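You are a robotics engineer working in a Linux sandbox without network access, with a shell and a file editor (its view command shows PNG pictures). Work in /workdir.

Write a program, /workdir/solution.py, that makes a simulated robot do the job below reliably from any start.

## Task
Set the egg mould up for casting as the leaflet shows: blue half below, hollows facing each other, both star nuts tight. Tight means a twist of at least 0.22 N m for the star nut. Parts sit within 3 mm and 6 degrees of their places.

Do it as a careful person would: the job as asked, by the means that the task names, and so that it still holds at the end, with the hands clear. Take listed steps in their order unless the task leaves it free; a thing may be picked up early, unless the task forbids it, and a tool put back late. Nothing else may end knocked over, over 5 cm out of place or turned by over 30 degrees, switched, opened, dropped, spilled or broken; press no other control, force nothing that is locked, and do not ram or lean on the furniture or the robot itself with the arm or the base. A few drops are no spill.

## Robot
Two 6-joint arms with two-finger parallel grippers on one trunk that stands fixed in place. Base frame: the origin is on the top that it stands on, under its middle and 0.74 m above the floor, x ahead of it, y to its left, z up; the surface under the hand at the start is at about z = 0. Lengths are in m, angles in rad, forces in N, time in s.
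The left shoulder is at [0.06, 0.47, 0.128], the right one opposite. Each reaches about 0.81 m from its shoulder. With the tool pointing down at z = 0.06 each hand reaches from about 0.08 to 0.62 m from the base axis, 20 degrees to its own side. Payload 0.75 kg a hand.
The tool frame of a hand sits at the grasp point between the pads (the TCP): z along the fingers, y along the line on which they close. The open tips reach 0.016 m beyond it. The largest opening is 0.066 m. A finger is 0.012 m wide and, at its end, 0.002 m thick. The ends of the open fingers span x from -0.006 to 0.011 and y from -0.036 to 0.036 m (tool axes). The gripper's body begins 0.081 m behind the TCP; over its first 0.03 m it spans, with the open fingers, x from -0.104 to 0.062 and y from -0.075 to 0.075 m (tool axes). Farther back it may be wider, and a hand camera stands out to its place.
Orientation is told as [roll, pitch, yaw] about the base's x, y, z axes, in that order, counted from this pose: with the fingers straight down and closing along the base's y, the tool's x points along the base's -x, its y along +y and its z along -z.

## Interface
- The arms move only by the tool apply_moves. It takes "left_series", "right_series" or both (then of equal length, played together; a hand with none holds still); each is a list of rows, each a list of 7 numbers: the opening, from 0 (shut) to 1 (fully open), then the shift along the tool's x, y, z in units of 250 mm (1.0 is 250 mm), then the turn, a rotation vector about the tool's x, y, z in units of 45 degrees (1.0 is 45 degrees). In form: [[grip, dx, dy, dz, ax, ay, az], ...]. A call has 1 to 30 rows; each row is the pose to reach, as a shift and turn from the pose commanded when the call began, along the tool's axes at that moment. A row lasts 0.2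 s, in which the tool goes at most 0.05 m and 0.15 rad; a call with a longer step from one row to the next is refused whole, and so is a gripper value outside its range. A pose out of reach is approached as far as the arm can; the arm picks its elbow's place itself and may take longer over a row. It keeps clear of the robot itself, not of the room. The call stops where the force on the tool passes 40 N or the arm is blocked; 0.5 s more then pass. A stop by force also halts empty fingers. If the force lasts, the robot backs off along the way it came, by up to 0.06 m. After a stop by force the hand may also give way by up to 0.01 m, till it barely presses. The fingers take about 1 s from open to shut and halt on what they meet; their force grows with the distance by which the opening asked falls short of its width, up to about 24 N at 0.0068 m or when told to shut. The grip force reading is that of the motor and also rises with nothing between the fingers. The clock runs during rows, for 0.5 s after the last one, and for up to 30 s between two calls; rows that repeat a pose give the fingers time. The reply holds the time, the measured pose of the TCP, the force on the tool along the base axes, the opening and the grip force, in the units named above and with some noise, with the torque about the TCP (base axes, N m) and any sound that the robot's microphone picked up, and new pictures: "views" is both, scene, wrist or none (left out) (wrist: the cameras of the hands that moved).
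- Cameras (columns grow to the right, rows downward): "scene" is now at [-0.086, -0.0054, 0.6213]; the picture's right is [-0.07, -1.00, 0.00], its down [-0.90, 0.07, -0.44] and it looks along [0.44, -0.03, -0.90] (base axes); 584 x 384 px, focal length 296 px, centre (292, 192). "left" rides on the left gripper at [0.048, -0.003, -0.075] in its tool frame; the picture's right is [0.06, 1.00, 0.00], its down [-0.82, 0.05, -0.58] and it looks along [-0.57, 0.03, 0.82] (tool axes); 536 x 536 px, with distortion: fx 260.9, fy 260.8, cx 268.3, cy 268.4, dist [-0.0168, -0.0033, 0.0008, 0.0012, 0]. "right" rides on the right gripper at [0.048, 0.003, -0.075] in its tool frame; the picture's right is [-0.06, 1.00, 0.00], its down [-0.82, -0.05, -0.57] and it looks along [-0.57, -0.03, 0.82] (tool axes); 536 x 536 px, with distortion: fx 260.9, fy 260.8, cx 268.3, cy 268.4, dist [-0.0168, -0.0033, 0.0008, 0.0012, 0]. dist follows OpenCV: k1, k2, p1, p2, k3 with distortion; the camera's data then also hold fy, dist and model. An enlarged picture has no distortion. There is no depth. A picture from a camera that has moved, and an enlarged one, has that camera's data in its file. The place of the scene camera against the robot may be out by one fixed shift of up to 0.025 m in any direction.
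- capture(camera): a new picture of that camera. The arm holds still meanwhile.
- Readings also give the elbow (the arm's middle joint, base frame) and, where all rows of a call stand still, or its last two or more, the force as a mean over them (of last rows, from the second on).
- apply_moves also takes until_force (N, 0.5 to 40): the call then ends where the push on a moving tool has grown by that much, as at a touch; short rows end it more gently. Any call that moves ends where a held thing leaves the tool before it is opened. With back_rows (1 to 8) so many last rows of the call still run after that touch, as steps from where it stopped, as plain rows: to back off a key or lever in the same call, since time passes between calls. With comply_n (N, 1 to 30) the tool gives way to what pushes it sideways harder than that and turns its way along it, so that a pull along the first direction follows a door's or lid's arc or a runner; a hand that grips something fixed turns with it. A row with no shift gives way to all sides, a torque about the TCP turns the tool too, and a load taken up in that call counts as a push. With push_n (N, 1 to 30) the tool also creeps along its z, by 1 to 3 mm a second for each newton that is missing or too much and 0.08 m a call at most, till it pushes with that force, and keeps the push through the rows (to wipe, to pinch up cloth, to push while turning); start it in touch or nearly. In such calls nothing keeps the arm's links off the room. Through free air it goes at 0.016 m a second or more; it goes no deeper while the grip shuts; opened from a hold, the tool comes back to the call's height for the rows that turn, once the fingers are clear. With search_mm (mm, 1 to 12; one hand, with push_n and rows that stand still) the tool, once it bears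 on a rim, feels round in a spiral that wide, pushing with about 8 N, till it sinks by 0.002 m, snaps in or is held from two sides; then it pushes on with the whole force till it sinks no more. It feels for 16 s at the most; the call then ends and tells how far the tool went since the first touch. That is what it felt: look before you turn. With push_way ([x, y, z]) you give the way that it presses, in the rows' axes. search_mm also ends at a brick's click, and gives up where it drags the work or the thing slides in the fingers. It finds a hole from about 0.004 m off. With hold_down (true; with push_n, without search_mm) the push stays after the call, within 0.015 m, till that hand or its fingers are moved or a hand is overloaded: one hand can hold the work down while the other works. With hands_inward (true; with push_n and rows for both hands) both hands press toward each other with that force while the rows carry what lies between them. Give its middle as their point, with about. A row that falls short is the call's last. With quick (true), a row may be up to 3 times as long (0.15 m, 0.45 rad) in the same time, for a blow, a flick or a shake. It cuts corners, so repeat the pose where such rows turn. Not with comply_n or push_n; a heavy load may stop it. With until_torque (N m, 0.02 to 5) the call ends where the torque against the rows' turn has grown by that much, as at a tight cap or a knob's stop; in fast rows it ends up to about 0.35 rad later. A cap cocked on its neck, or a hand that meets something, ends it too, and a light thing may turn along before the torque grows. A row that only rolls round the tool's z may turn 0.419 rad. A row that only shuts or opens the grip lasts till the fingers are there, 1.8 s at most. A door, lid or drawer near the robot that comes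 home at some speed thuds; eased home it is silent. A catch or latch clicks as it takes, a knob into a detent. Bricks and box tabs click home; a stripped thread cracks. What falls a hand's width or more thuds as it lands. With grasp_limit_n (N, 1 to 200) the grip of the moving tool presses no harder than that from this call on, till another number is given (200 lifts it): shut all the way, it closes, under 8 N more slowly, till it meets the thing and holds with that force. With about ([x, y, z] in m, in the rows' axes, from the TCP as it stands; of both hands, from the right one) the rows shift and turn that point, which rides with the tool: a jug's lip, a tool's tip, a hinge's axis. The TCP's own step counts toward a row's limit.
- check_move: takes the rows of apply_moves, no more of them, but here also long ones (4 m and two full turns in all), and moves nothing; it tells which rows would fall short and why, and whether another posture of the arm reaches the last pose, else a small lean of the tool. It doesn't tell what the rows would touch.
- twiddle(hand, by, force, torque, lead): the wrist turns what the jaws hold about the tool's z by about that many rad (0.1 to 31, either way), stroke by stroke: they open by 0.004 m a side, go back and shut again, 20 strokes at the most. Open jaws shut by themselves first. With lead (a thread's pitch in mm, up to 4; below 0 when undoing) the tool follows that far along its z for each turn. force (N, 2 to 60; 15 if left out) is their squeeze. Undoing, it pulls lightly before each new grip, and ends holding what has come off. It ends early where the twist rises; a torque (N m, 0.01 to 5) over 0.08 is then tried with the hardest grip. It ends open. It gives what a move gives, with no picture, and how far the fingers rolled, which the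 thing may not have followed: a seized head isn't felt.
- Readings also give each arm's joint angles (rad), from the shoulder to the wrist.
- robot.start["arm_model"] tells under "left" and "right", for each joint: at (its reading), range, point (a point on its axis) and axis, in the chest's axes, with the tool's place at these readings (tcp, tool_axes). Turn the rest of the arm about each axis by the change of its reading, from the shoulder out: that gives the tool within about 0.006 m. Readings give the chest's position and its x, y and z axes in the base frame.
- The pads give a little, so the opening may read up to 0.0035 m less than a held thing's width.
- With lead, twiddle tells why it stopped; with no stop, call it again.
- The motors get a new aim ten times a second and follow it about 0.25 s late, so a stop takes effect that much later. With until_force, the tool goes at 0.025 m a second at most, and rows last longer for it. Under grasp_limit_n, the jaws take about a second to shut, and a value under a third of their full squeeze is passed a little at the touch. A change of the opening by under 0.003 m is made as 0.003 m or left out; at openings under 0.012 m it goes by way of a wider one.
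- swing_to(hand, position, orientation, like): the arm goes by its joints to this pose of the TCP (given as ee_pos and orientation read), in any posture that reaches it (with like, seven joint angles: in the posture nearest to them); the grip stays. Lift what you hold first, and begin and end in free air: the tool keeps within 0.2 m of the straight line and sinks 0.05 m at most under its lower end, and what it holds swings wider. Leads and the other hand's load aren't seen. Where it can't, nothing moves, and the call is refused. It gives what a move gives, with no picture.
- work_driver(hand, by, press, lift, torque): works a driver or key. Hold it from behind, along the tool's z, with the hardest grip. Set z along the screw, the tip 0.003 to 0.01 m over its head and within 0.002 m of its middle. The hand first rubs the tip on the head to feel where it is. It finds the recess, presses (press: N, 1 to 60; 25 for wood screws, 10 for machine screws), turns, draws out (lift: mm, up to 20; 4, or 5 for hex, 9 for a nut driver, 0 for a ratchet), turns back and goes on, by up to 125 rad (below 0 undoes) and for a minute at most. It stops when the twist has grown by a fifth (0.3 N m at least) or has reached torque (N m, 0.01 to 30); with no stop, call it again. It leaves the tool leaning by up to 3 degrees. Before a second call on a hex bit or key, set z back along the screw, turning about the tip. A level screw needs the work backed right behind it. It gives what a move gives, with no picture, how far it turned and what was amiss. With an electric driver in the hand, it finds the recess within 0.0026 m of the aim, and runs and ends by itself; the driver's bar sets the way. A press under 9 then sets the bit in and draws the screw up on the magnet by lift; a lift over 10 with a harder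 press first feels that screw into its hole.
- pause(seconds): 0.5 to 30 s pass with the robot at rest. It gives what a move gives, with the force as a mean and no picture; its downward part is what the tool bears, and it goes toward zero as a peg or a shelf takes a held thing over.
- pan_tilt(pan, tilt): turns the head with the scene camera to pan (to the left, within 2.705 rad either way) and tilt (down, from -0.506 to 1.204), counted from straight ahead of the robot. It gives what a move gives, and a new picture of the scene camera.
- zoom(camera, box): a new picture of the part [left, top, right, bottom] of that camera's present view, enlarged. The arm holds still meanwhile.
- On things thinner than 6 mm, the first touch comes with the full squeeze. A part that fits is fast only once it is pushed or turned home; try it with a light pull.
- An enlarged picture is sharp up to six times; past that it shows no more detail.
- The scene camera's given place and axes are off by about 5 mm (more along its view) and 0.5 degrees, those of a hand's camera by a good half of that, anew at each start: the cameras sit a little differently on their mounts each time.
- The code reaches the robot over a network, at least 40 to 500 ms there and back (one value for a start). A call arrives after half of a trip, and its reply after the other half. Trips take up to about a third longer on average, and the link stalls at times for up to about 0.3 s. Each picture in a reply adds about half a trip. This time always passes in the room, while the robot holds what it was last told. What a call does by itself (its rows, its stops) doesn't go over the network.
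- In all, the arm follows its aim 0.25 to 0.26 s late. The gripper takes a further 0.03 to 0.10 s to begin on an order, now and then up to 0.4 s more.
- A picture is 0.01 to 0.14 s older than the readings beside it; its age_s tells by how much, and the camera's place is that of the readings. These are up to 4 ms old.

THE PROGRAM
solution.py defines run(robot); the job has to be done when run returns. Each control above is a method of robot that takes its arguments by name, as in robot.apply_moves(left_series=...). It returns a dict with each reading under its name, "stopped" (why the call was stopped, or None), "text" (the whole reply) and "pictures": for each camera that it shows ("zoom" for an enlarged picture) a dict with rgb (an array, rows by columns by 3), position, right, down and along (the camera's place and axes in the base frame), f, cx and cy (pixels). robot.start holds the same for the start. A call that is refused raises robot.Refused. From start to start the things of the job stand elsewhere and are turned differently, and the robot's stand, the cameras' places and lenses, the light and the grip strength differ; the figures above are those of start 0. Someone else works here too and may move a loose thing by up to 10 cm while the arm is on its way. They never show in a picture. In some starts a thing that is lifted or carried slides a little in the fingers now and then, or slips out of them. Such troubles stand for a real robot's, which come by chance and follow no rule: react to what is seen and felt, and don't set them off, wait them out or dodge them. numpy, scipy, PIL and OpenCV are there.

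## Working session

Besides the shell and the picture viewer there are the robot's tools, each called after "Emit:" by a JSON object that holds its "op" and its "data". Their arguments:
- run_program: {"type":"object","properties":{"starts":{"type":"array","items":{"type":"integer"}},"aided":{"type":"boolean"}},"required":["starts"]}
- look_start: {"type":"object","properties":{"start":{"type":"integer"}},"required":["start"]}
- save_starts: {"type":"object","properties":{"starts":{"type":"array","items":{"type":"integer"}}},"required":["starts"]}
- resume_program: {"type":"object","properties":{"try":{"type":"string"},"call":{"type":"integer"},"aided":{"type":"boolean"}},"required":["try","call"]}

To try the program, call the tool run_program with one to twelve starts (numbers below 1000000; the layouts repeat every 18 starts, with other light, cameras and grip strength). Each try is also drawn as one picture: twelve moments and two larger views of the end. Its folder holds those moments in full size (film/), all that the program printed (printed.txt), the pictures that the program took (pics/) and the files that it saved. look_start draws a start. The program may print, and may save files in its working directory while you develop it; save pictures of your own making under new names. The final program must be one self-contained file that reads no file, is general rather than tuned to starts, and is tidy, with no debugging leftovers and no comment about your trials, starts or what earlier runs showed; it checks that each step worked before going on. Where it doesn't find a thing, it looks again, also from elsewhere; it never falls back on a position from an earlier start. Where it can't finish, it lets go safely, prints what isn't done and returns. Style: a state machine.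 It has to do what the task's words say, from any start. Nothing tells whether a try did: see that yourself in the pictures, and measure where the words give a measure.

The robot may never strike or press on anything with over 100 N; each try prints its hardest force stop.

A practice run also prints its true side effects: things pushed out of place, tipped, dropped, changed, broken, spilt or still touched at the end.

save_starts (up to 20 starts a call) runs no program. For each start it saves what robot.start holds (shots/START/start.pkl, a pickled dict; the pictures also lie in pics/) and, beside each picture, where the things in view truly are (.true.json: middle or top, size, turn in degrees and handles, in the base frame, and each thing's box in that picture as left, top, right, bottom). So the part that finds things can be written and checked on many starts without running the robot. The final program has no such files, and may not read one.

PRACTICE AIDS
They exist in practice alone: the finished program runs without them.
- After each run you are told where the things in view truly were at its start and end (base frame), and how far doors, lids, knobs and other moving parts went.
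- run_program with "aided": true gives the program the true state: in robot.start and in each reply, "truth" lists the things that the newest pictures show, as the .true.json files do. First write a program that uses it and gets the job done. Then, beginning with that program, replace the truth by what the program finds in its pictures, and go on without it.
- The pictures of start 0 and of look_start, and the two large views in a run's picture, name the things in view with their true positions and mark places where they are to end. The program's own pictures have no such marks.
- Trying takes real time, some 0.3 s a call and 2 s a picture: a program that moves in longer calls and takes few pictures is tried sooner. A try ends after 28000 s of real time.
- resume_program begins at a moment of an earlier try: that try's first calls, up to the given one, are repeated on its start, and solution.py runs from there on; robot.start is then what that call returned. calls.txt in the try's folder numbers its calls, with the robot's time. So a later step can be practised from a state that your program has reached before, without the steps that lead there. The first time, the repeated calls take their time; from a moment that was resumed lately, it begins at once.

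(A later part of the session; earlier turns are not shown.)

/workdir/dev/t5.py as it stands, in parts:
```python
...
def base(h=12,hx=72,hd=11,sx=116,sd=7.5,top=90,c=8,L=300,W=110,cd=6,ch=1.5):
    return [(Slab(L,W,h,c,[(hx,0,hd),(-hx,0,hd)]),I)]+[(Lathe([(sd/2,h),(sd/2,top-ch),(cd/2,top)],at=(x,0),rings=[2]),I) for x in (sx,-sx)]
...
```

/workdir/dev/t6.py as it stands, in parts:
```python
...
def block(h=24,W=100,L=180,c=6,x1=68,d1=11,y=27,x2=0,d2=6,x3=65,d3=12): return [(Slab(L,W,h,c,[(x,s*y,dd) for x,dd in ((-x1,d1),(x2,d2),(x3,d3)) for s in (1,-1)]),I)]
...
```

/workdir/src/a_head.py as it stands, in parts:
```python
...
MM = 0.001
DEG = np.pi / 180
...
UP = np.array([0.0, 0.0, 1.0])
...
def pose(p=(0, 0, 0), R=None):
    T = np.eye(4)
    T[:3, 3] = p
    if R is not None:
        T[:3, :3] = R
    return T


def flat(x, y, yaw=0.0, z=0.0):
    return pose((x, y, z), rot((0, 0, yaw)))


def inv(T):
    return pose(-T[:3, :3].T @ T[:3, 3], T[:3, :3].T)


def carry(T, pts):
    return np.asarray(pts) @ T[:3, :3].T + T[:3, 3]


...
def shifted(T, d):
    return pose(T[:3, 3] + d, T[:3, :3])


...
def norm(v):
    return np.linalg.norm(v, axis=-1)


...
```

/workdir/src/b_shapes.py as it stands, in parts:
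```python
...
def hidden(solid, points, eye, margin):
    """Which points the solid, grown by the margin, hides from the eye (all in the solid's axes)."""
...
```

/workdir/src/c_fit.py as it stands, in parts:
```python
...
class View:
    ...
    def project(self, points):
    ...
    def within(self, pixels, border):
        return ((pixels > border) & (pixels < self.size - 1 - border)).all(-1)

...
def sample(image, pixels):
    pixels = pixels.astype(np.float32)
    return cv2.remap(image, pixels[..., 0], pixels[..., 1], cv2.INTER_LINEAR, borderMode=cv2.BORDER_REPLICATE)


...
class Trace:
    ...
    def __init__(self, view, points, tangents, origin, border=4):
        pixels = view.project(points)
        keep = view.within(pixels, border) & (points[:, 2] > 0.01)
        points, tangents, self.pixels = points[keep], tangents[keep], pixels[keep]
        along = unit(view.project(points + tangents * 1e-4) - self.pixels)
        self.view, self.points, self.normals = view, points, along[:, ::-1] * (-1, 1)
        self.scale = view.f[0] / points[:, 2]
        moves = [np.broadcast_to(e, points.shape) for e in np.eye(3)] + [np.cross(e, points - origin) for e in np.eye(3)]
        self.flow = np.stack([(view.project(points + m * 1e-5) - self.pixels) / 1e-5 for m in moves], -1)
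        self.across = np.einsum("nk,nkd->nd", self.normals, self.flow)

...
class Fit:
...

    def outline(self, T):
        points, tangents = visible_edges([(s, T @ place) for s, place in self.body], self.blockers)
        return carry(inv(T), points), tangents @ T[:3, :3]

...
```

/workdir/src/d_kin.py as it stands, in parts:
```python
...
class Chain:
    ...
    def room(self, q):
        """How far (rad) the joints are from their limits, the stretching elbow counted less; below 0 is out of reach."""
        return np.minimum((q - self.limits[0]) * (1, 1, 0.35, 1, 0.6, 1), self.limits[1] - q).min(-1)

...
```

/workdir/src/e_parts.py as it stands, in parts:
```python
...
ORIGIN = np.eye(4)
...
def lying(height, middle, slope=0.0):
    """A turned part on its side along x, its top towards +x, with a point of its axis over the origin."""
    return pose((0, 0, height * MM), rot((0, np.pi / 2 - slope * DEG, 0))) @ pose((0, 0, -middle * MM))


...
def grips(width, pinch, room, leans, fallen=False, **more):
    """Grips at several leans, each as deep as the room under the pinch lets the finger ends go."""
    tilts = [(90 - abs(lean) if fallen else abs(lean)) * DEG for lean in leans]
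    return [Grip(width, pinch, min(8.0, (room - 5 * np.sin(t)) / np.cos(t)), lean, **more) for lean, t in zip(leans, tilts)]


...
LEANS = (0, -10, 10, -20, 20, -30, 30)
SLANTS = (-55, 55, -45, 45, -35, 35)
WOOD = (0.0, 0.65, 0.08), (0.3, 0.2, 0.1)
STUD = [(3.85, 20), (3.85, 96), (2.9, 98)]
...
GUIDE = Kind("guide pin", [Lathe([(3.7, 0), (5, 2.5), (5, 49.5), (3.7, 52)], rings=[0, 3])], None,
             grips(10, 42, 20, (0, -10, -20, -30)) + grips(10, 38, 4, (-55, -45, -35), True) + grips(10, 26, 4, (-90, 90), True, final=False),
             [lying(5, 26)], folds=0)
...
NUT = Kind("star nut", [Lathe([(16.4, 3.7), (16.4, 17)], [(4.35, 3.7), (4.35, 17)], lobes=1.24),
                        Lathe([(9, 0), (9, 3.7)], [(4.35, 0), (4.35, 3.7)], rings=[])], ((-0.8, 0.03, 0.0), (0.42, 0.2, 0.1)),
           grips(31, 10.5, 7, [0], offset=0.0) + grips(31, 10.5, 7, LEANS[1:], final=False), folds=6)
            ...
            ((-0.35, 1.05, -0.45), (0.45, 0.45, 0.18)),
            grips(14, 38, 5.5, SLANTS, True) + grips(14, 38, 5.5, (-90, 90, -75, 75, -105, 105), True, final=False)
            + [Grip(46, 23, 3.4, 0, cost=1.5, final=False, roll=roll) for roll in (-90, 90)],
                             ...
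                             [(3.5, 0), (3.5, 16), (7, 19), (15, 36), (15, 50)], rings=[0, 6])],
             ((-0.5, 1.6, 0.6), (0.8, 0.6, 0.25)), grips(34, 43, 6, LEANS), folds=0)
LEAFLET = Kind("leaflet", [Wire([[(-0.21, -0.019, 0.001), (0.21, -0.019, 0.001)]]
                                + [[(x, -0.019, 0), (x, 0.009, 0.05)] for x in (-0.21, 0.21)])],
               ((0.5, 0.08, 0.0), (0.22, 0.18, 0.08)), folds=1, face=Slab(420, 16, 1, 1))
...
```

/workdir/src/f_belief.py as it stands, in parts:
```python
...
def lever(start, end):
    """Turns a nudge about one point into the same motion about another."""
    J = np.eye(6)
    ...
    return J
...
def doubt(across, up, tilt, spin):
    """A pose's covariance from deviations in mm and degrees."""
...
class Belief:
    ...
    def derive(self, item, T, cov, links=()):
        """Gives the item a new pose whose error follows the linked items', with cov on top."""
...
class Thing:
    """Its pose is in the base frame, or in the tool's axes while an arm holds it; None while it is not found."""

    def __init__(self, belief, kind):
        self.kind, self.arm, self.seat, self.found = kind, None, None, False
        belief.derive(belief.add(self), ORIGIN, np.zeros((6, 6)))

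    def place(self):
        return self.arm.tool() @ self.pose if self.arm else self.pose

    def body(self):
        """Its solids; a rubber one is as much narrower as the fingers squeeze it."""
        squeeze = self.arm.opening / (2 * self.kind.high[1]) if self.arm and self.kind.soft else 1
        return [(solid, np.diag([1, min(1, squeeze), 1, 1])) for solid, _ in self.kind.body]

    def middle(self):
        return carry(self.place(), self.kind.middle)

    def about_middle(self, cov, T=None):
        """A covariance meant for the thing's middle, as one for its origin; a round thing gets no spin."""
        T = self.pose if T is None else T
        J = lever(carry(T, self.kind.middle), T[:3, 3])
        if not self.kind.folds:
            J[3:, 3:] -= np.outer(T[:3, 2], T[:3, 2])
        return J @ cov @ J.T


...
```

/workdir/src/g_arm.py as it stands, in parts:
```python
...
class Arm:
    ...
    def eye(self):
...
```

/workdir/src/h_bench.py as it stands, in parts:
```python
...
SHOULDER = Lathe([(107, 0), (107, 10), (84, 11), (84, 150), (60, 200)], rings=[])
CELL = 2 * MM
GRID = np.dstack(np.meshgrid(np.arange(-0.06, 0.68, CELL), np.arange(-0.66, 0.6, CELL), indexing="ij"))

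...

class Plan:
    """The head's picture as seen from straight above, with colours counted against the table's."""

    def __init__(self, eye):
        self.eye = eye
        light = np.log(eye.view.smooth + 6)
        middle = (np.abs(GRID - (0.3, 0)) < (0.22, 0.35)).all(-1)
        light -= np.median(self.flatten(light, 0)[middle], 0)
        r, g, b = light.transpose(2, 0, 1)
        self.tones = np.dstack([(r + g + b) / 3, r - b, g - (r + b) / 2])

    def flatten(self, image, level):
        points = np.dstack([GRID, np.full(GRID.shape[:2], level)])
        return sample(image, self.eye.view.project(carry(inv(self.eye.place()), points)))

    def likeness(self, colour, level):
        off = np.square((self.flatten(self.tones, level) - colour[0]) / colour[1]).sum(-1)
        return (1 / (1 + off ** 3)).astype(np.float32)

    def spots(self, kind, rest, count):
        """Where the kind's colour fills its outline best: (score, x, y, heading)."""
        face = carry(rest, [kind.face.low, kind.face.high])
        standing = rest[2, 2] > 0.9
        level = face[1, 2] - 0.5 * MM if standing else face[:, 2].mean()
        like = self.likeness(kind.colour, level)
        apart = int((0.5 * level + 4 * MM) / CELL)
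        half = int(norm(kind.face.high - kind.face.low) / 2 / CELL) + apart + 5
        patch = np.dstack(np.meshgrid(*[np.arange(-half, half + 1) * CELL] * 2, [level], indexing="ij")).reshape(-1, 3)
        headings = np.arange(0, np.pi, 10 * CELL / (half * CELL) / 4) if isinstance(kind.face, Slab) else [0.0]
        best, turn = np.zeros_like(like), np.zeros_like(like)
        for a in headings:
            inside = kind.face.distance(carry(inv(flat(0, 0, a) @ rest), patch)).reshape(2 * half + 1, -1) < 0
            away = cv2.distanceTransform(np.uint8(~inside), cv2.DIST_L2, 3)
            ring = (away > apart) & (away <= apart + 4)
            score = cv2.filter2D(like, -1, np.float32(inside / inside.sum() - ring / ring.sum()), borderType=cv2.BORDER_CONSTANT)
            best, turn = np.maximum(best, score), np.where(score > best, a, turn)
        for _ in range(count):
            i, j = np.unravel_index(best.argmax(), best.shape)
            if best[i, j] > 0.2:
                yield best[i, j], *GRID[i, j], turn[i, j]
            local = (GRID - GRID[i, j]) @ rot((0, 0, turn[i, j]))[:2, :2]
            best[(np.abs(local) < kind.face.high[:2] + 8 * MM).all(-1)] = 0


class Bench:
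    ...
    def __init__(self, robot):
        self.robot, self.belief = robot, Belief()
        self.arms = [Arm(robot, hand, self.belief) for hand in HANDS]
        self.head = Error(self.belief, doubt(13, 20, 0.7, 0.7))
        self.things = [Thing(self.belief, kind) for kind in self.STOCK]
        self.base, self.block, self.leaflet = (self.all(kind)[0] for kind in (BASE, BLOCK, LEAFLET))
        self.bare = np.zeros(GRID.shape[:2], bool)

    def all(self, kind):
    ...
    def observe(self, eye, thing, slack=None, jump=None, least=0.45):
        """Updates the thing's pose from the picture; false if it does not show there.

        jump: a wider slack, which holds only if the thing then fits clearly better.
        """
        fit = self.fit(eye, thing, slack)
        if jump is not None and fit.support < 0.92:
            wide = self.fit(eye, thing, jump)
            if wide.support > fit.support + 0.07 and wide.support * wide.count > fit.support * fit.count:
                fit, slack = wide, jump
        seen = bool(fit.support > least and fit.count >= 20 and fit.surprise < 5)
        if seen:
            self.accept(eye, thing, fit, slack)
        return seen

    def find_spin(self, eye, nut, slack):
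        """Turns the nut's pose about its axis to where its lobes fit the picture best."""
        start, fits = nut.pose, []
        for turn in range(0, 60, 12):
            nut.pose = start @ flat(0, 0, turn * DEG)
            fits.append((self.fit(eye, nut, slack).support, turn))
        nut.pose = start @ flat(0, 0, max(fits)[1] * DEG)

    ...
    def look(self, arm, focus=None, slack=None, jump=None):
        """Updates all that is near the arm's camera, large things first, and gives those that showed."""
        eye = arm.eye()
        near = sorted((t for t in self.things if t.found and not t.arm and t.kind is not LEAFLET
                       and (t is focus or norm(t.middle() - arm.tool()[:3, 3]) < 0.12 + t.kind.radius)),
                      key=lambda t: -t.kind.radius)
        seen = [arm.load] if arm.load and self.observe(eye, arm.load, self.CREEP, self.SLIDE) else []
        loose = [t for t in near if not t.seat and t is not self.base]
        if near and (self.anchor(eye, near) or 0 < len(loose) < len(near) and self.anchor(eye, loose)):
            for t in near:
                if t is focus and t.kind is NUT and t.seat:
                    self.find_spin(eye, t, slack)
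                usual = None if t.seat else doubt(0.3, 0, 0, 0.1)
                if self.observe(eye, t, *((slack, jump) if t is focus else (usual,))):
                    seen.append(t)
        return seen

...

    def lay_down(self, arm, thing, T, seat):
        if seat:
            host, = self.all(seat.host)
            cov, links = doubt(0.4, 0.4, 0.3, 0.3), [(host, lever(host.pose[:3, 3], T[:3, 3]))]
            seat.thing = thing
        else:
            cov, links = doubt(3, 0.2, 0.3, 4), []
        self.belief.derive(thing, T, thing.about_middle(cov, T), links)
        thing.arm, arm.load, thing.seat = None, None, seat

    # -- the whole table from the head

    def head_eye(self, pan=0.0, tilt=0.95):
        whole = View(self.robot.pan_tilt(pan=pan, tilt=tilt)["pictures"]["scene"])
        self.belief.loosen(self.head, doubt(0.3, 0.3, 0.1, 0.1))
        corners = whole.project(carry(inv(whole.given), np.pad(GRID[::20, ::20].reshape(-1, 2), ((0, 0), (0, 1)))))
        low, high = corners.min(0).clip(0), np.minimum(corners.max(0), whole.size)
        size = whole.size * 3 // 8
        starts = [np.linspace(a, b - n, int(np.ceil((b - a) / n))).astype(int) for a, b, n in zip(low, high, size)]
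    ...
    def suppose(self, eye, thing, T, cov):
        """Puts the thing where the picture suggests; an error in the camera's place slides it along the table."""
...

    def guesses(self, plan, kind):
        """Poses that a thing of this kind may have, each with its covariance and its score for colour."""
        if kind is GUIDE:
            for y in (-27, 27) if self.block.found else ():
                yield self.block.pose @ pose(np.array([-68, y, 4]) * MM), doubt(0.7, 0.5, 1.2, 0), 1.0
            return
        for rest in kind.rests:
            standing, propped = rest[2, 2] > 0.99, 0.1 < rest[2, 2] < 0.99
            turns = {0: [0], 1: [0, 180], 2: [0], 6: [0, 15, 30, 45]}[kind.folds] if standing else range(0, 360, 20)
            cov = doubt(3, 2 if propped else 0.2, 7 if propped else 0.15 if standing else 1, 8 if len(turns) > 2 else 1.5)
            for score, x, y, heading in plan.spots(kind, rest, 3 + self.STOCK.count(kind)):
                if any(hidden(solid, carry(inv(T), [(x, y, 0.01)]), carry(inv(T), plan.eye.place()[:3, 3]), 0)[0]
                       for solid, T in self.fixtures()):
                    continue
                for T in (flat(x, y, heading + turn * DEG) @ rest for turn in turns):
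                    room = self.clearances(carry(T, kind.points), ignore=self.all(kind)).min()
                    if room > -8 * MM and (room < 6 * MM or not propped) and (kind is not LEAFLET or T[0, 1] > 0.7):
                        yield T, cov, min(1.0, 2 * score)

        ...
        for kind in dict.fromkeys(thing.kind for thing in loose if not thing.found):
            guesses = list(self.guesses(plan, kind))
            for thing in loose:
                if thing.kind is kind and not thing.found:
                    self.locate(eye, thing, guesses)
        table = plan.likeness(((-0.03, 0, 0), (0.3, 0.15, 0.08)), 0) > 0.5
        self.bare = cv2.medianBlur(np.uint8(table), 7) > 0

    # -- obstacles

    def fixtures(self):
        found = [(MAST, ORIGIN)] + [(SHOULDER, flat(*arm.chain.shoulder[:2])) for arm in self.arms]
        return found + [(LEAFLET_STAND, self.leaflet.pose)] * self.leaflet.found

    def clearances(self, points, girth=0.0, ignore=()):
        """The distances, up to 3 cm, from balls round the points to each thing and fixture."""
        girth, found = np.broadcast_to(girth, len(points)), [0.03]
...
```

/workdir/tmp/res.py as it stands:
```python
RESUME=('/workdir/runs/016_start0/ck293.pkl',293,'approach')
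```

View /workdir/tmp/a.png

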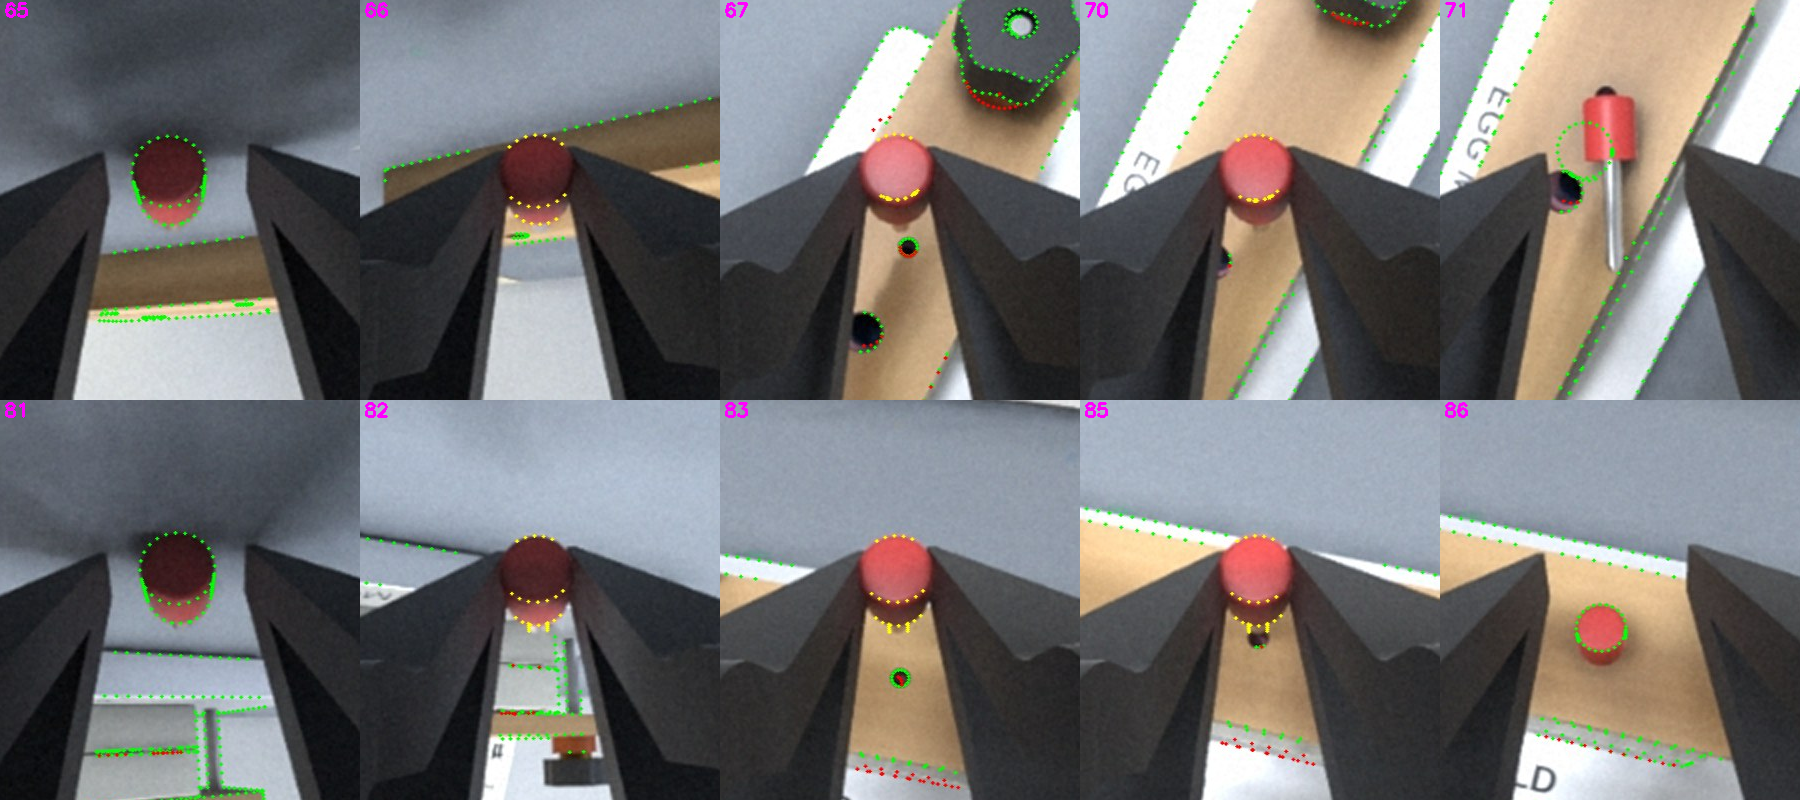

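```bash
cd /workdir && python3 - <<'EOF'
def sub(f,a,b,n=1):
    s=open(f).read(); assert a in s,(f,a); open(f,'w').write(s.replace(a,b) if n==0 else s.replace(a,b,n))
# --- fit: coinciding edges count once
sub('src/c_fit.py','''        keep = view.within(pixels, border) & (points[:, 2] > 0.01)
''','''        keep = np.flatnonzero(view.within(pixels, border) & (points[:, 2] > 0.01))
        keep = keep[np.sort(np.unique(pixels[keep] // 2.5 @ (1, 10000), return_index=True)[1])]    # one to a spot
''')
sub('src/c_fit.py','''    def outline(self, T):''','''    def evidence(self):
        return self.count * (self.support - 0.4)

    def outline(self, T):''')
sub('src/d_kin.py',"return np.minimum((q - self.limits[0]) * (1, 1, 0.35, 1, 0.6, 1), self.limits[1] - q).min(-1)",
    "return np.minimum((q - self.limits[0]) * (1, 1, 0.35, 1, 0.6, 0.5), (self.limits[1] - q) * (1, 1, 1, 1, 1, 0.5)).min(-1)")
sub('src/d_kin.py','"""How far (rad) the joints are from their limits, the stretching elbow counted less; below 0 is out of reach."""','"""How far (rad) the joints are from their limits, less where a margin matters; below 0 is out of reach."""')
# --- parts
sub('src/e_parts.py',"grips(14, 38, 5.5, SLANTS, True) + grips(14, 38, 5.5, (-90, 90, -75, 75, -105, 105), True, final=False)",
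 "grips(14, 38, 5.5, (-55, -45, -35), True) + grips(14, 38, 5.5, (55, 45), True, cost=2.5)\n            + grips(14, 38, 5.5, (-90, 90, -75, 75, -105, 105), True, final=False)")
sub('src/e_parts.py',"SLANTS = (-55, 55, -45, 45, -35, 35)\n","")
sub('src/e_parts.py',"grips(34, 43, 6, LEANS), folds=0)","grips(34, 43, 6, LEANS + (-40, 40))\n             + grips(34, 43, 8, (-72, 72), True, final=False), [ORIGIN, lying(16.2, 36, 18)], folds=0)")
sub('src/f_belief.py',"        self.kind, self.arm, self.seat, self.found = kind, None, None, False\n","        self.kind, self.arm, self.seat, self.found = kind, None, None, False\n        self.hints = []     # poses to try first when it is lost\n")
sub('src/f_belief.py','"""Its pose is in the base frame, or in the tool\'s axes while an arm holds it; None while it is not found."""','"""Its pose is in the base frame, or in the tool\'s axes while an arm holds it."""')

s=open('src/h_bench.py').read()
a=s.index("class Plan:"); b=s.index("    def spots(self, kind")
s=s[:a]+'''class Plan:
    """A picture as seen from straight above, with colours counted against the table's."""

    def __init__(self, eye, earlier=None):
        self.eye = eye
        light = np.log(eye.view.smooth + 6)
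        pixels = self.pixels(0)
        self.inside = eye.view.within(pixels, 2)
        table = self.inside & (pixels[..., 1] < 0.4 * eye.view.size[1] if eye.arm else (np.abs(GRID - (0.3, 0)) < (0.22, 0.35)).all(-1))
        r, g, b = (light - np.median(sample(light, pixels)[table], 0)).transpose(2, 0, 1)
        self.tones = np.dstack([(r + g + b) / 3, r - b, g - (r + b) / 2])
        self.earlier = earlier

    def pixels(self, level):
        return self.eye.view.project(carry(inv(self.eye.place()), np.dstack([GRID, np.full(GRID.shape[:2], level)])))

    def likeness(self, colour, level):
        """How well each cell matches the colour. Bright steel has none: it is what has changed, or is not table."""
        if colour is None and self.earlier is None:
            return self.inside - self.likeness(TABLE, level)
        tones = sample(self.tones, self.pixels(level))
        if colour is None:
            off = np.square(0.12 / (norm(tones - sample(self.earlier.tones, self.earlier.pixels(level))) + 1e-3))
        else:
            off = np.square((tones - colour[0]) / colour[1]).sum(-1)
        return (self.inside / (1 + off ** 3)).astype(np.float32)

'''+s[b:]
s=s.replace("CELL = 2 * MM\n","TABLE = (-0.03, 0, 0), (0.3, 0.15, 0.08)\nCELL = 2 * MM\n")
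s=s.replace("headings = np.arange(0, np.pi, 10 * CELL / (half * CELL) / 4) if isinstance(kind.face, Slab) else [0.0]",
            "headings = np.arange(0, np.pi, 2.5 / half) if isinstance(kind.face, Slab) or kind is GUIDE else [0.0]")
s=s.replace("            best[(np.abs(local) < kind.face.high[:2] + 8 * MM).all(-1)] = 0","            best[(np.abs(local) < np.abs(carry(rest, kind.face.points)[:, :2]).max(0) + 8 * MM).all(-1)] = 0")
s=s.replace("        self.bare = np.zeros(GRID.shape[:2], bool)\n","        self.bare, self.first, self.mirages = np.zeros(GRID.shape[:2], bool), None, []\n")
s=s.replace("            if wide.support > fit.support + 0.07 and wide.support * wide.count > fit.support * fit.count:",
            "            if wide.support > fit.support + 0.07 and wide.evidence() > fit.evidence() + 4 and wide.surprise < 3.2:")
s=s.replace("seen = bool(fit.support > least and fit.count >= 20 and fit.surprise < 5)","seen = bool(fit.support > least and fit.count >= 16 and fit.surprise < 5)")
s=s.replace("for turn in range(0, 60, 12):","for turn in range(-24, 25, 12):")
s=s.replace('''                if t is focus and t.kind is NUT and t.seat:
                    self.find_spin(eye, t, slack)''','''                if t is focus and t.kind is NUT and slack is not None:
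                    self.find_spin(eye, t, slack)''')
a=s.index("    def lay_down(self"); b=s.index("    # -- the whole table")
s=s[:a]+'''    def lay_down(self, thing, T, seat=None):
        if seat:
            host, = self.all(seat.host)
            cov, links = doubt(0.4, 0.4, 0.4, 0.3), [(host, lever(host.pose[:3, 3], T[:3, 3]))]
            seat.thing = thing
        else:
            cov, links = doubt(3, 0.2, 0.5, 4), []
        self.belief.derive(thing, T, thing.about_middle(cov, T), links)
        if thing.arm:
            thing.arm.load = None
        thing.arm, thing.seat = None, seat

    def unseat(self, thing):
        if thing.seat:
            thing.seat.thing, thing.seat.stops, thing.seat = None, 0, None

    def lose(self, thing):
        """The thing is no longer where it was; most likely it has fallen straight down."""
        T = thing.place()
        self.unseat(thing)
        self.lay_down(thing, T)
        while thing.kind.height and self.headroom(T, thing.kind, [thing]) > 1.5 * MM:
            T = shifted(T, -UP * MM)
        thing.found, thing.hints = False, [(T, doubt(6, 4, 6, 6))]

'''+s[b:]
a=s.index("    def guesses(self"); b=s.index("    # -- obstacles")
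s=s[:a]+'''    def guesses(self, plan, kind, fallen):
        """Poses that a thing of this kind may have, each with its covariance and its score for colour.

        fallen: those on top of other things or leaning on them, rather than those on the table or in the block.
        """
        if kind is GUIDE and not fallen:
            for y in (-27, 27) if self.block.found else ():
                yield self.block.pose @ pose(np.array([-68, y, 4]) * MM), doubt(0.7, 0.5, 1.2, 0), 1.0
            return
        camera, own = plan.eye.place()[:3, 3], [t for t in self.all(kind) if not t.seat]
        for rest in kind.rests:
            standing, propped = rest[2, 2] > 0.99, 0.4 < rest[2, 2] < 0.99
            turns = {0: [0], 1: [0, 180], 2: [0], 6: [0, 15, 30, 45]}[kind.folds] if standing or kind is GUIDE else range(0, 360, 20)
            cov = doubt(3, 2 if propped else 0.2, 7 if propped else 0.15 if standing else 1.5, 8 if len(turns) > 2 else 2)
            for score, x, y, heading in plan.spots(kind, rest, 3 + self.STOCK.count(kind)):
                if any(hidden(solid, carry(inv(T), [(x, y, 0.01)]), carry(inv(T), camera), 0)[0] for solid, T in self.fixtures()):
                    continue
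                score = min(1.0, 2 * score) * 0.6 ** sum(k is kind and norm(p[:2] - (x, y)) < 0.025 for k, p in self.mirages)
                for T in (flat(x, y, heading + turn * DEG) @ rest for turn in turns):
                    room = self.clearances(carry(T, kind.points), ignore=own).min()
                    if fallen and room < -2 * MM and not propped:
                        ray = (camera - T[:3, 3]) / camera[2]
                        while self.headroom(T, kind, own) < -2 * MM:
                            T = shifted(T, ray * 3 * MM)
                        yield T, doubt(4, 6, 6, 6), 0.9 * score
                    elif (not fallen or kind is GUIDE) and room > -8 * MM and (room < 6 * MM or not propped):
                        if kind is not LEAFLET or T[0, 1] > 0.7:
                            yield T, cov, score

    def locate(self, eye, thing, guesses):
        """Takes the guess that fits the picture best and that no other thing of the kind has taken."""
        face = (thing.kind.face.low + thing.kind.face.high) / 2
        taken = [carry(other.place(), face) for other in self.all(thing.kind) if other.found]
        best, last = (0.0, None, None), thing.pose
        for T, cov, colour in guesses:
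            if colour > best[0] and all(norm(carry(T, face) - c) > 12 * MM for c in taken):
                self.suppose(eye, thing, T, cov)
                fit = self.fit(eye, thing)
                score = colour * fit.support * fit.count / (fit.count + 10) * (1 - 0.02 * fit.surprise ** 2)
                best = max(best, (score, T, cov), key=lambda b: b[0])
        if best[0] > 0.35:
            self.suppose(eye, thing, *best[1:])
            thing.found = self.observe(eye, thing)
        if thing.found:
            thing.hints = []
        else:
            thing.pose = last
        return best[0]

    def seek(self, plan):
        """Seeks the things that are not found; those that the hands have lost may lie anywhere."""
        for kind in dict.fromkeys(thing.kind for thing in self.things if not thing.found and not thing.seat):
            missing = [thing for thing in self.all(kind) if not thing.found and not thing.seat]
            guesses = list(self.guesses(plan, kind, False))
            if kind.grips and self.first:
                guesses += self.guesses(plan, kind, True)
            for thing in missing:
                self.locate(plan.eye, thing, guesses + [(T, cov, 0.8) for T, cov in thing.hints])

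    def survey(self, eye):
        """Confirms each loose thing where it was, and seeks those that are not there."""
        plan = Plan(eye, self.first)
        on_base = [(t, inv(self.base.pose) @ t.pose) for t in self.things if t.seat]
        for thing in self.things:
            if thing.found and not thing.arm and not thing.seat:
                thing.found = self.observe(eye, thing, doubt(1.5, 0.1, 0.1, 1), least=0.55)
        self.seek(plan)
        self.first = self.first or plan
        self.bare = cv2.medianBlur(np.uint8(plan.likeness(TABLE, 0) > 0.5), 7) > 0

'''+s[b:]
s=s.replace("        on_base = [(t, inv(self.base.pose) @ t.pose) for t in self.things if t.seat]\n","")
s+='''
    def headroom(self, T, kind, ignore):
        """How far a thing of the kind at T would be from the table and from all else."""
        points = carry(T, kind.points)
        return min(points[:, 2].min(), self.clearances(points, ignore=ignore).min())
'''
open('src/h_bench.py','w').write(s)
EOF
grep -n "lay_down" src/*.py | head; grep -n "def suppose" -A8 src/h_bench.py
```

```text
src/h_bench.py:185:    def lay_down(self, thing, T, seat=None):
src/h_bench.py:205:        self.lay_down(thing, T)
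src/j_job.py:247:        self.bench.lay_down(arm, self.thing, shifted(self.goal(), UP * self.height()), self.seat)
src/j_job.py:270:        self.bench.lay_down(arm, self.thing, self.goal(), self.seat)
src/j_job.py:286:            self.bench.lay_down(arm, thing, thing.place(), None)
226:    def suppose(self, eye, thing, T, cov):
227-        """Puts the thing where the picture suggests; an error in the camera's place slides it along the table."""
228-        ray = T[:3, 3] - eye.place()[:3, 3]
229-        slide = np.diag([1.0, 1, 1, 0, 0, 1])
230-        slide[:3, 2] -= ray / ray[2]
231-        J = slide @ lever(eye.pivot, T[:3, 3])
232-        self.belief.derive(thing, T, thing.about_middle(cov, T), [(error, J) for error in eye.errors])
233-
234-    def guesses(self, plan, kind, fallen):
```

```bash
cd /workdir && ls -la . src dev | head -120 && wc -l src/*.py && cat dev/mk.sh dev/log.py dev/rs.sh
```

```text
.:
total 124
drwxr-xr-x 10 agent agent  4096 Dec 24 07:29 .
drwxr-xr-x 22 root  root   4096 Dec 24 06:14 ..
drwxr-xr-x  2 agent agent  4096 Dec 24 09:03 __pycache__
drwxr-xr-x  2 agent agent  4096 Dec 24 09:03 dev
drwxr-xr-x  2 agent agent  4096 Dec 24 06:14 pics
drwxr-xr-x 39 agent agent  4096 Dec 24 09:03 runs
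drwxr-xr-x 20 agent agent  4096 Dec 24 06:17 shots
-rw-r--r--  1 agent agent 85945 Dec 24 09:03 solution.py
drwxr-xr-x  2 agent agent  4096 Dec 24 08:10 src
drwxr-xr-x  3 agent agent  4096 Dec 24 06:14 start0
drwxr-xr-x  2 agent agent  4096 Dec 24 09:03 tmp

dev:
total 192
drwxr-xr-x  2 agent agent 4096 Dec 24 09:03 .
drwxr-xr-x 10 agent agent 4096 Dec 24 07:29 ..
-rw-r--r--  1 agent agent 2040 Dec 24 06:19 base0.py
-rw-r--r--  1 agent agent 1585 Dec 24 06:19 e1.py
-rw-r--r--  1 agent agent 1126 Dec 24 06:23 e2.py
-rw-r--r--  1 agent agent 2429 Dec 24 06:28 e3.py
-rw-r--r--  1 agent agent 1994 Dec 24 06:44 e4.py
-rw-r--r--  1 agent agent 1021 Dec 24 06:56 e5.py
-rw-r--r--  1 agent agent 1856 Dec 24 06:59 e6.py
-rw-r--r--  1 agent agent 1110 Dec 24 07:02 e7.py
-rw-r--r--  1 agent agent 1061 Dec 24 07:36 e8.py
-rw-r--r--  1 agent agent 1202 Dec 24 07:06 fake.py
-rw-r--r--  1 agent agent 1117 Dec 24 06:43 lay.py
-rwxr-xr-x  1 agent agent  286 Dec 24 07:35 lg.sh
-rw-r--r--  1 agent agent 6395 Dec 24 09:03 log.py
-rwxr-xr-x  1 agent agent  113 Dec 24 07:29 mk.sh
-rw-r--r--  1 agent agent  860 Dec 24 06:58 mont.py
-rwxr-xr-x  1 agent agent  243 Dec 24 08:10 rs.sh
-rwxr-xr-x  1 agent agent  372 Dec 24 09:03 sm.sh
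-rw-r--r--  1 agent agent 1322 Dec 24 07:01 sv.py
-rw-r--r--  1 agent agent  555 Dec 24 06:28 t1.py
-rw-r--r--  1 agent agent 1643 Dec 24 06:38 t10.py
-rw-r--r--  1 agent agent  785 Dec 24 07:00 t11.py
-rw-r--r--  1 agent agent 1543 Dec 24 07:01 t12.py
-rw-r--r--  1 agent agent  914 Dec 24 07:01 t13.py
-rw-r--r--  1 agent agent  205 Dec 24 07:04 t14.py
-rw-r--r--  1 agent agent  579 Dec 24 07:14 t15.py
-rw-r--r--  1 agent agent  869 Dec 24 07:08 t16.py
-rw-r--r--  1 agent agent 1180 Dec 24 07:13 t17.py
-rw-r--r--  1 agent agent  134 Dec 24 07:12 t18.py
-rw-r--r--  1 agent agent  956 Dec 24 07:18 t19.py
-rw-r--r--  1 agent agent  824 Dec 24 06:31 t2.py
-rw-r--r--  1 agent agent 2010 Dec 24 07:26 t20.py
-rw-r--r--  1 agent agent  854 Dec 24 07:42 t21.py
-rw-r--r--  1 agent agent  898 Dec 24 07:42 t22.py
-rw-r--r--  1 agent agent 1456 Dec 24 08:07 t23.py
-rw-r--r--  1 agent agent 1120 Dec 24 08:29 t24.py
-rw-r--r--  1 agent agent  860 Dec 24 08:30 t25.py
-rw-r--r--  1 agent agent 2313 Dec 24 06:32 t3.py
-rw-r--r--  1 agent agent 3715 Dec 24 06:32 t4.py
-rw-r--r--  1 agent agent 1581 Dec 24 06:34 t5.py
-rw-r--r--  1 agent agent 2078 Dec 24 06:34 t6.py
-rw-r--r--  1 agent agent 1657 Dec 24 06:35 t7.py
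-rw-r--r--  1 agent agent 2570 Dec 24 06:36 t8.py
-rw-r--r--  1 agent agent  697 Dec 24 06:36 t9.py
-rw-r--r--  1 agent agent 3437 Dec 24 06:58 util.py
-rw-r--r--  1 agent agent  543 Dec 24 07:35 vm.py

src:
total 108
drwxr-xr-x  2 agent agent  4096 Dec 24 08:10 .
drwxr-xr-x 10 agent agent  4096 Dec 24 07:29 ..
-rw-r--r--  1 agent agent  1521 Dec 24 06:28 a_head.py
-rw-r--r--  1 agent agent  7862 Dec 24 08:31 b_shapes.py
-rw-r--r--  1 agent agent 11390 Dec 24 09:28 c_fit.py
-rw-r--r--  1 agent agent  3171 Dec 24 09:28 d_kin.py
-rw-r--r--  1 agent agent  6087 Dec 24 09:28 e_parts.py
-rw-r--r--  1 agent agent  5103 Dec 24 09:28 f_belief.py
-rw-r--r--  1 agent agent  8932 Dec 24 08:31 g_arm.py
-rw-r--r--  1 agent agent 17756 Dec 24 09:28 h_bench.py
-rw-r--r--  1 agent agent  7941 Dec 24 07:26 i_plan.py
-rw-r--r--  1 agent agent 12778 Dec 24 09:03 j_job.py
   75 src/a_head.py
  167 src/b_shapes.py
  203 src/c_fit.py
   60 src/d_kin.py
  101 src/e_parts.py
  132 src/f_belief.py
  187 src/g_arm.py
  323 src/h_bench.py
  154 src/i_plan.py
  298 src/j_job.py
 1700 total
#!/bin/bash
cd /workdir; cat src/*.py "$@" > solution.py; python3 -m py_compile solution.py && wc -l solution.py


# ======== dev logging
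import time as _time
_L=open('log.txt','w'); _S={'n':0,'clock':0,'truth':None,'img':None,'eye':None,'calls':0}
np.set_printoptions(precision=1,suppress=True,linewidth=200,floatmode='fixed')
def LOG(*a): print(*a,file=_L,flush=True)
def _d(d): return f'{d[:3]*1e3}{np.degrees(d[3:])}'
def _flush():
    if _S['img'] is not None: cv2.imwrite(f"v{_S['n']:03d}.jpg",_S['img'][...,::-1],[1,88])
    _S['img']=None
def _draw(eye,thing,fit,ok):
    if _S['eye'] is not eye:
        _flush(); _S['eye']=eye; _S['n']+=1; _S['sc']=2 if eye.arm else 1
        _S['img']=cv2.resize(eye.view.rgb,None,fx=_S['sc'],fy=_S['sc'],interpolation=cv2.INTER_CUBIC)
    if _S['img'] is None: return
    p=carry(fit.pose,fit.outline(fit.pose)[0])
    for u in eye.view.project(p[p[:,2]>0.01]):
        u=(u+0.5)*_S['sc']-0.5
        if abs(u).max()<5000: cv2.circle(_S['img'],(int(u[0]*16),int(u[1]*16)),20,((255,255,0) if thing.arm else (0,255,0)) if ok else (255,0,0),-1,cv2.LINE_AA,4)
_fit=Bench.fit
def _f(s,eye,t,*a,**k):
    f=_fit(s,eye,t,*a,**k); _S['fits'].append(f); return f
Bench.fit=_f; _S['fits']=[]; _S['all']=[]; _S['caps']=0
_acc=Bench.accept
def _ac(s,eye,t,f,*a,**k):
    _S['fit']=f; _acc(s,eye,t,f,*a,**k)
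    if eye.arm: _S['all'].append((_S['caps'],t.kind.name,bool(t.arm),bool(t.seat),f.pose,f.support,f.count,eye.arm.mount,eye.arm.opening))
Bench.accept=_ac
_obs=Bench.observe
def _o(s,eye,t,*a,**k):
    _S['fits']=[]; _S['fit']=None; r=_obs(s,eye,t,*a,**k); f=_S['fit'] or _S['fits'][0]
    if f is not _S['fits'][0]: LOG(f"    JUMP from s{_S['fits'][0].support:.2f}")
    _draw(eye,t,f,r); d=gap(f.pose,f.guess)
    R=eye.place()[:3,:3] if not t.arm else t.arm.mount[:3,:3]
    if f.count>=20 or t.arm: LOG(f"    v{_S['n']} {'held ' if t.arm else ''}{t.kind.name} {'ok' if r else 'NO'} s{f.support:.2f} n{f.count} u{f.surprise:.1f} {_d(axes(R)@d)}")
    return r
Bench.observe=_o
_anc=Bench.anchor
def _a(s,eye,things):
    g=eye.sight(things[0])[0]; r=_anc(s,eye,things); d=gap(eye.sight(things[0])[0],g)
    if not r or norm(d[:3])>2e-3: LOG('    anchor',r,len(things),_d(d))
    if not r: _S['eye']=eye; _flush(); _S['n']+=1; _S['sc']=2; _S['img']=cv2.resize(eye.view.rgb,None,fx=2,fy=2)
    return r
Bench.anchor=_a
def _brief(r,h):
    return {a.replace(h,''):b for a,b in r.items() if b is not None and not a.startswith(({'left':'right','right':'left'}[h],'chest','head','text','truth','pictures','clock')) and not any(w in a for w in ('joint','elbow','mean','grip_f','orient','ee_pos'))}
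class _R:
    def __init__(s,r): s._r=r; s.start=r.start; s.Refused=r.Refused
    def __getattr__(s,n):
        f=getattr(s._r,n)
        def g(**k):
            r=f(**k); _S['calls']+=1; _S['clock']=r.get('clock',_S['clock'])
            if n=='capture' and k['camera']!='scene': _S['caps']+=1
            if r.get('truth'): _S['truth']=r['truth']
            if r.get('stopped'): LOG('    STOPPED',n,r['stopped'])
            if r.get('sound'): LOG('    SOUND',r['sound'])
            if n=='check_move' and any('short' in a for a in r): LOG('    CHECK',len(list(k.values())[0]),[b for a,b in r.items() if 'short' in a])
            if 'push_n' in k or 'until_torque' in k or 'until_force' in k: LOG('    PUSH',{a:b for a,b in k.items() if 'series' not in a and a!='push_way'},_brief(r,'left' if 'left_series' in k else 'right'))
            if n=='twiddle': LOG('    twiddle',k,_brief(r,k['hand']))
            return r
        return g
def _wrap(name):
    f=getattr(Job,name)
    def g(s,*a,**k):
        LOG(f"{name} #{_S['calls']} t{_S['clock']:.0f}", *( [s.arm.hand,s.thing.kind.name,'seat' if s.seat else 'relay',f"lean {np.degrees(np.arccos(-s.stance.tool[2,2])):.0f}",s.thing.middle()*1e3] if name=='approach' else []))
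        try: return f(s,*a,**k)
        except Exception as e: LOG('  EXC',repr(e)); raise
        finally: _flush()
    g.__name__=name; setattr(Job,name,g)
for _n in 'survey approach descend grasp carry_over put_down align insert start_nut screw back_off release withdraw finish recover search give_up inspect push_home'.split():
    if hasattr(Job,_n): _wrap(_n)
_line=Arm.line
def _l(s,T,*a,**k):
    d0=gap(T,s.tool()); _line(s,T,*a,**k); LOG(f"      line {_d(d0)} left {_d(gap(T,s.tool()))}"+(' press' if k.get('press') else ''))
Arm.line=_l
_fing=Arm.fingers
def _g(s,w,*a,**k):
    T=s.read; r=_fing(s,w,*a,**k); LOG(f"      fingers {w*1e3:.0f} -> {s.opening*1e3:.1f} moved {_d(gap(s.read,T))}"); return r
Arm.fingers=_g
_h=Job.height
def _hh(s):
    r=_h(s)
    if r!=_S.get('h'): LOG(f'      height {r*1e3:.1f}')
    _S['h']=r; return r
Job.height=_hh
import pickle as _pk
_G=[k for k in globals().values() if isinstance(k,Kind)]; _G+=[g for k in _G for g in k.grips]
def _save(job):
    class P(_pk.Pickler):
        def persistent_id(s,o):
            if o is job.robot: return 'robot'
            if isinstance(o,Kind): return 'K'+o.name
            if isinstance(o,Grip): return next(f'G{k.name}|{i}' for k in _G if isinstance(k,Kind) for i,g in enumerate(k.grips) if g is o)
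            if isinstance(o,type) and o.__name__ in globals() and globals()[o.__name__] is o and o.__module__==Job.__module__: return 'C'+o.__name__
    with open(f"ck{_S['calls']}.pkl",'wb') as f: P(f).dump(job.__dict__)
def _load(path,robot):
    K={k.name:k for k in _G if isinstance(k,Kind)}
    class U(_pk.Unpickler):
        def persistent_load(s,i):
            if i=='robot': return robot
            if i[0]=='K': return K[i[1:]]
            if i[0]=='C': return globals()[i[1:]]
            a,b=i[1:].split('|'); return K[a].grips[min(int(b),len(K[a].grips)-1)]
    job=Job.__new__(Job); job.__dict__.update(U(open(path,'rb')).load()); return job
def _ck(name):
    f=getattr(Job,name)
    def g(s,*a,**k):
        _save(s); return f(s,*a,**k)
    g.__name__=name; setattr(Job,name,g)
for _n in ('approach','align','survey'):
    if hasattr(Job,_n): _ck(_n)
RESUME=None; Seat.stops=0
_run=run
def run(robot):
    t0=_time.time()
    try:
        if RESUME:
            job=_load(RESUME[0],_R(robot)); _S['calls']=RESUME[1]; first=getattr(job,RESUME[2]); sv=Job.survey
            def once(s):
                Job.survey=sv; return first()
            Job.survey=once; job.run()
        else: _run(_R(robot))
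    finally: _flush(); LOG('end',_S['calls'],_S['clock'],'real',round(_time.time()-t0)); _pk.dump(_S['all'],open('fits.pkl','wb'))
#!/bin/bash
# usage: rs.sh RUN START CALL STATE [extra files]
cd /workdir; d=$(ls -d /workdir/runs/$(printf %03d $1)_start$2|head -1)
echo "RESUME=('$d/ck$3.pkl',$3,'$4')" > tmp/res.py; dev/mk.sh dev/log.py tmp/res.py "${@:5}"; ls $d/ck$3.pkl
```

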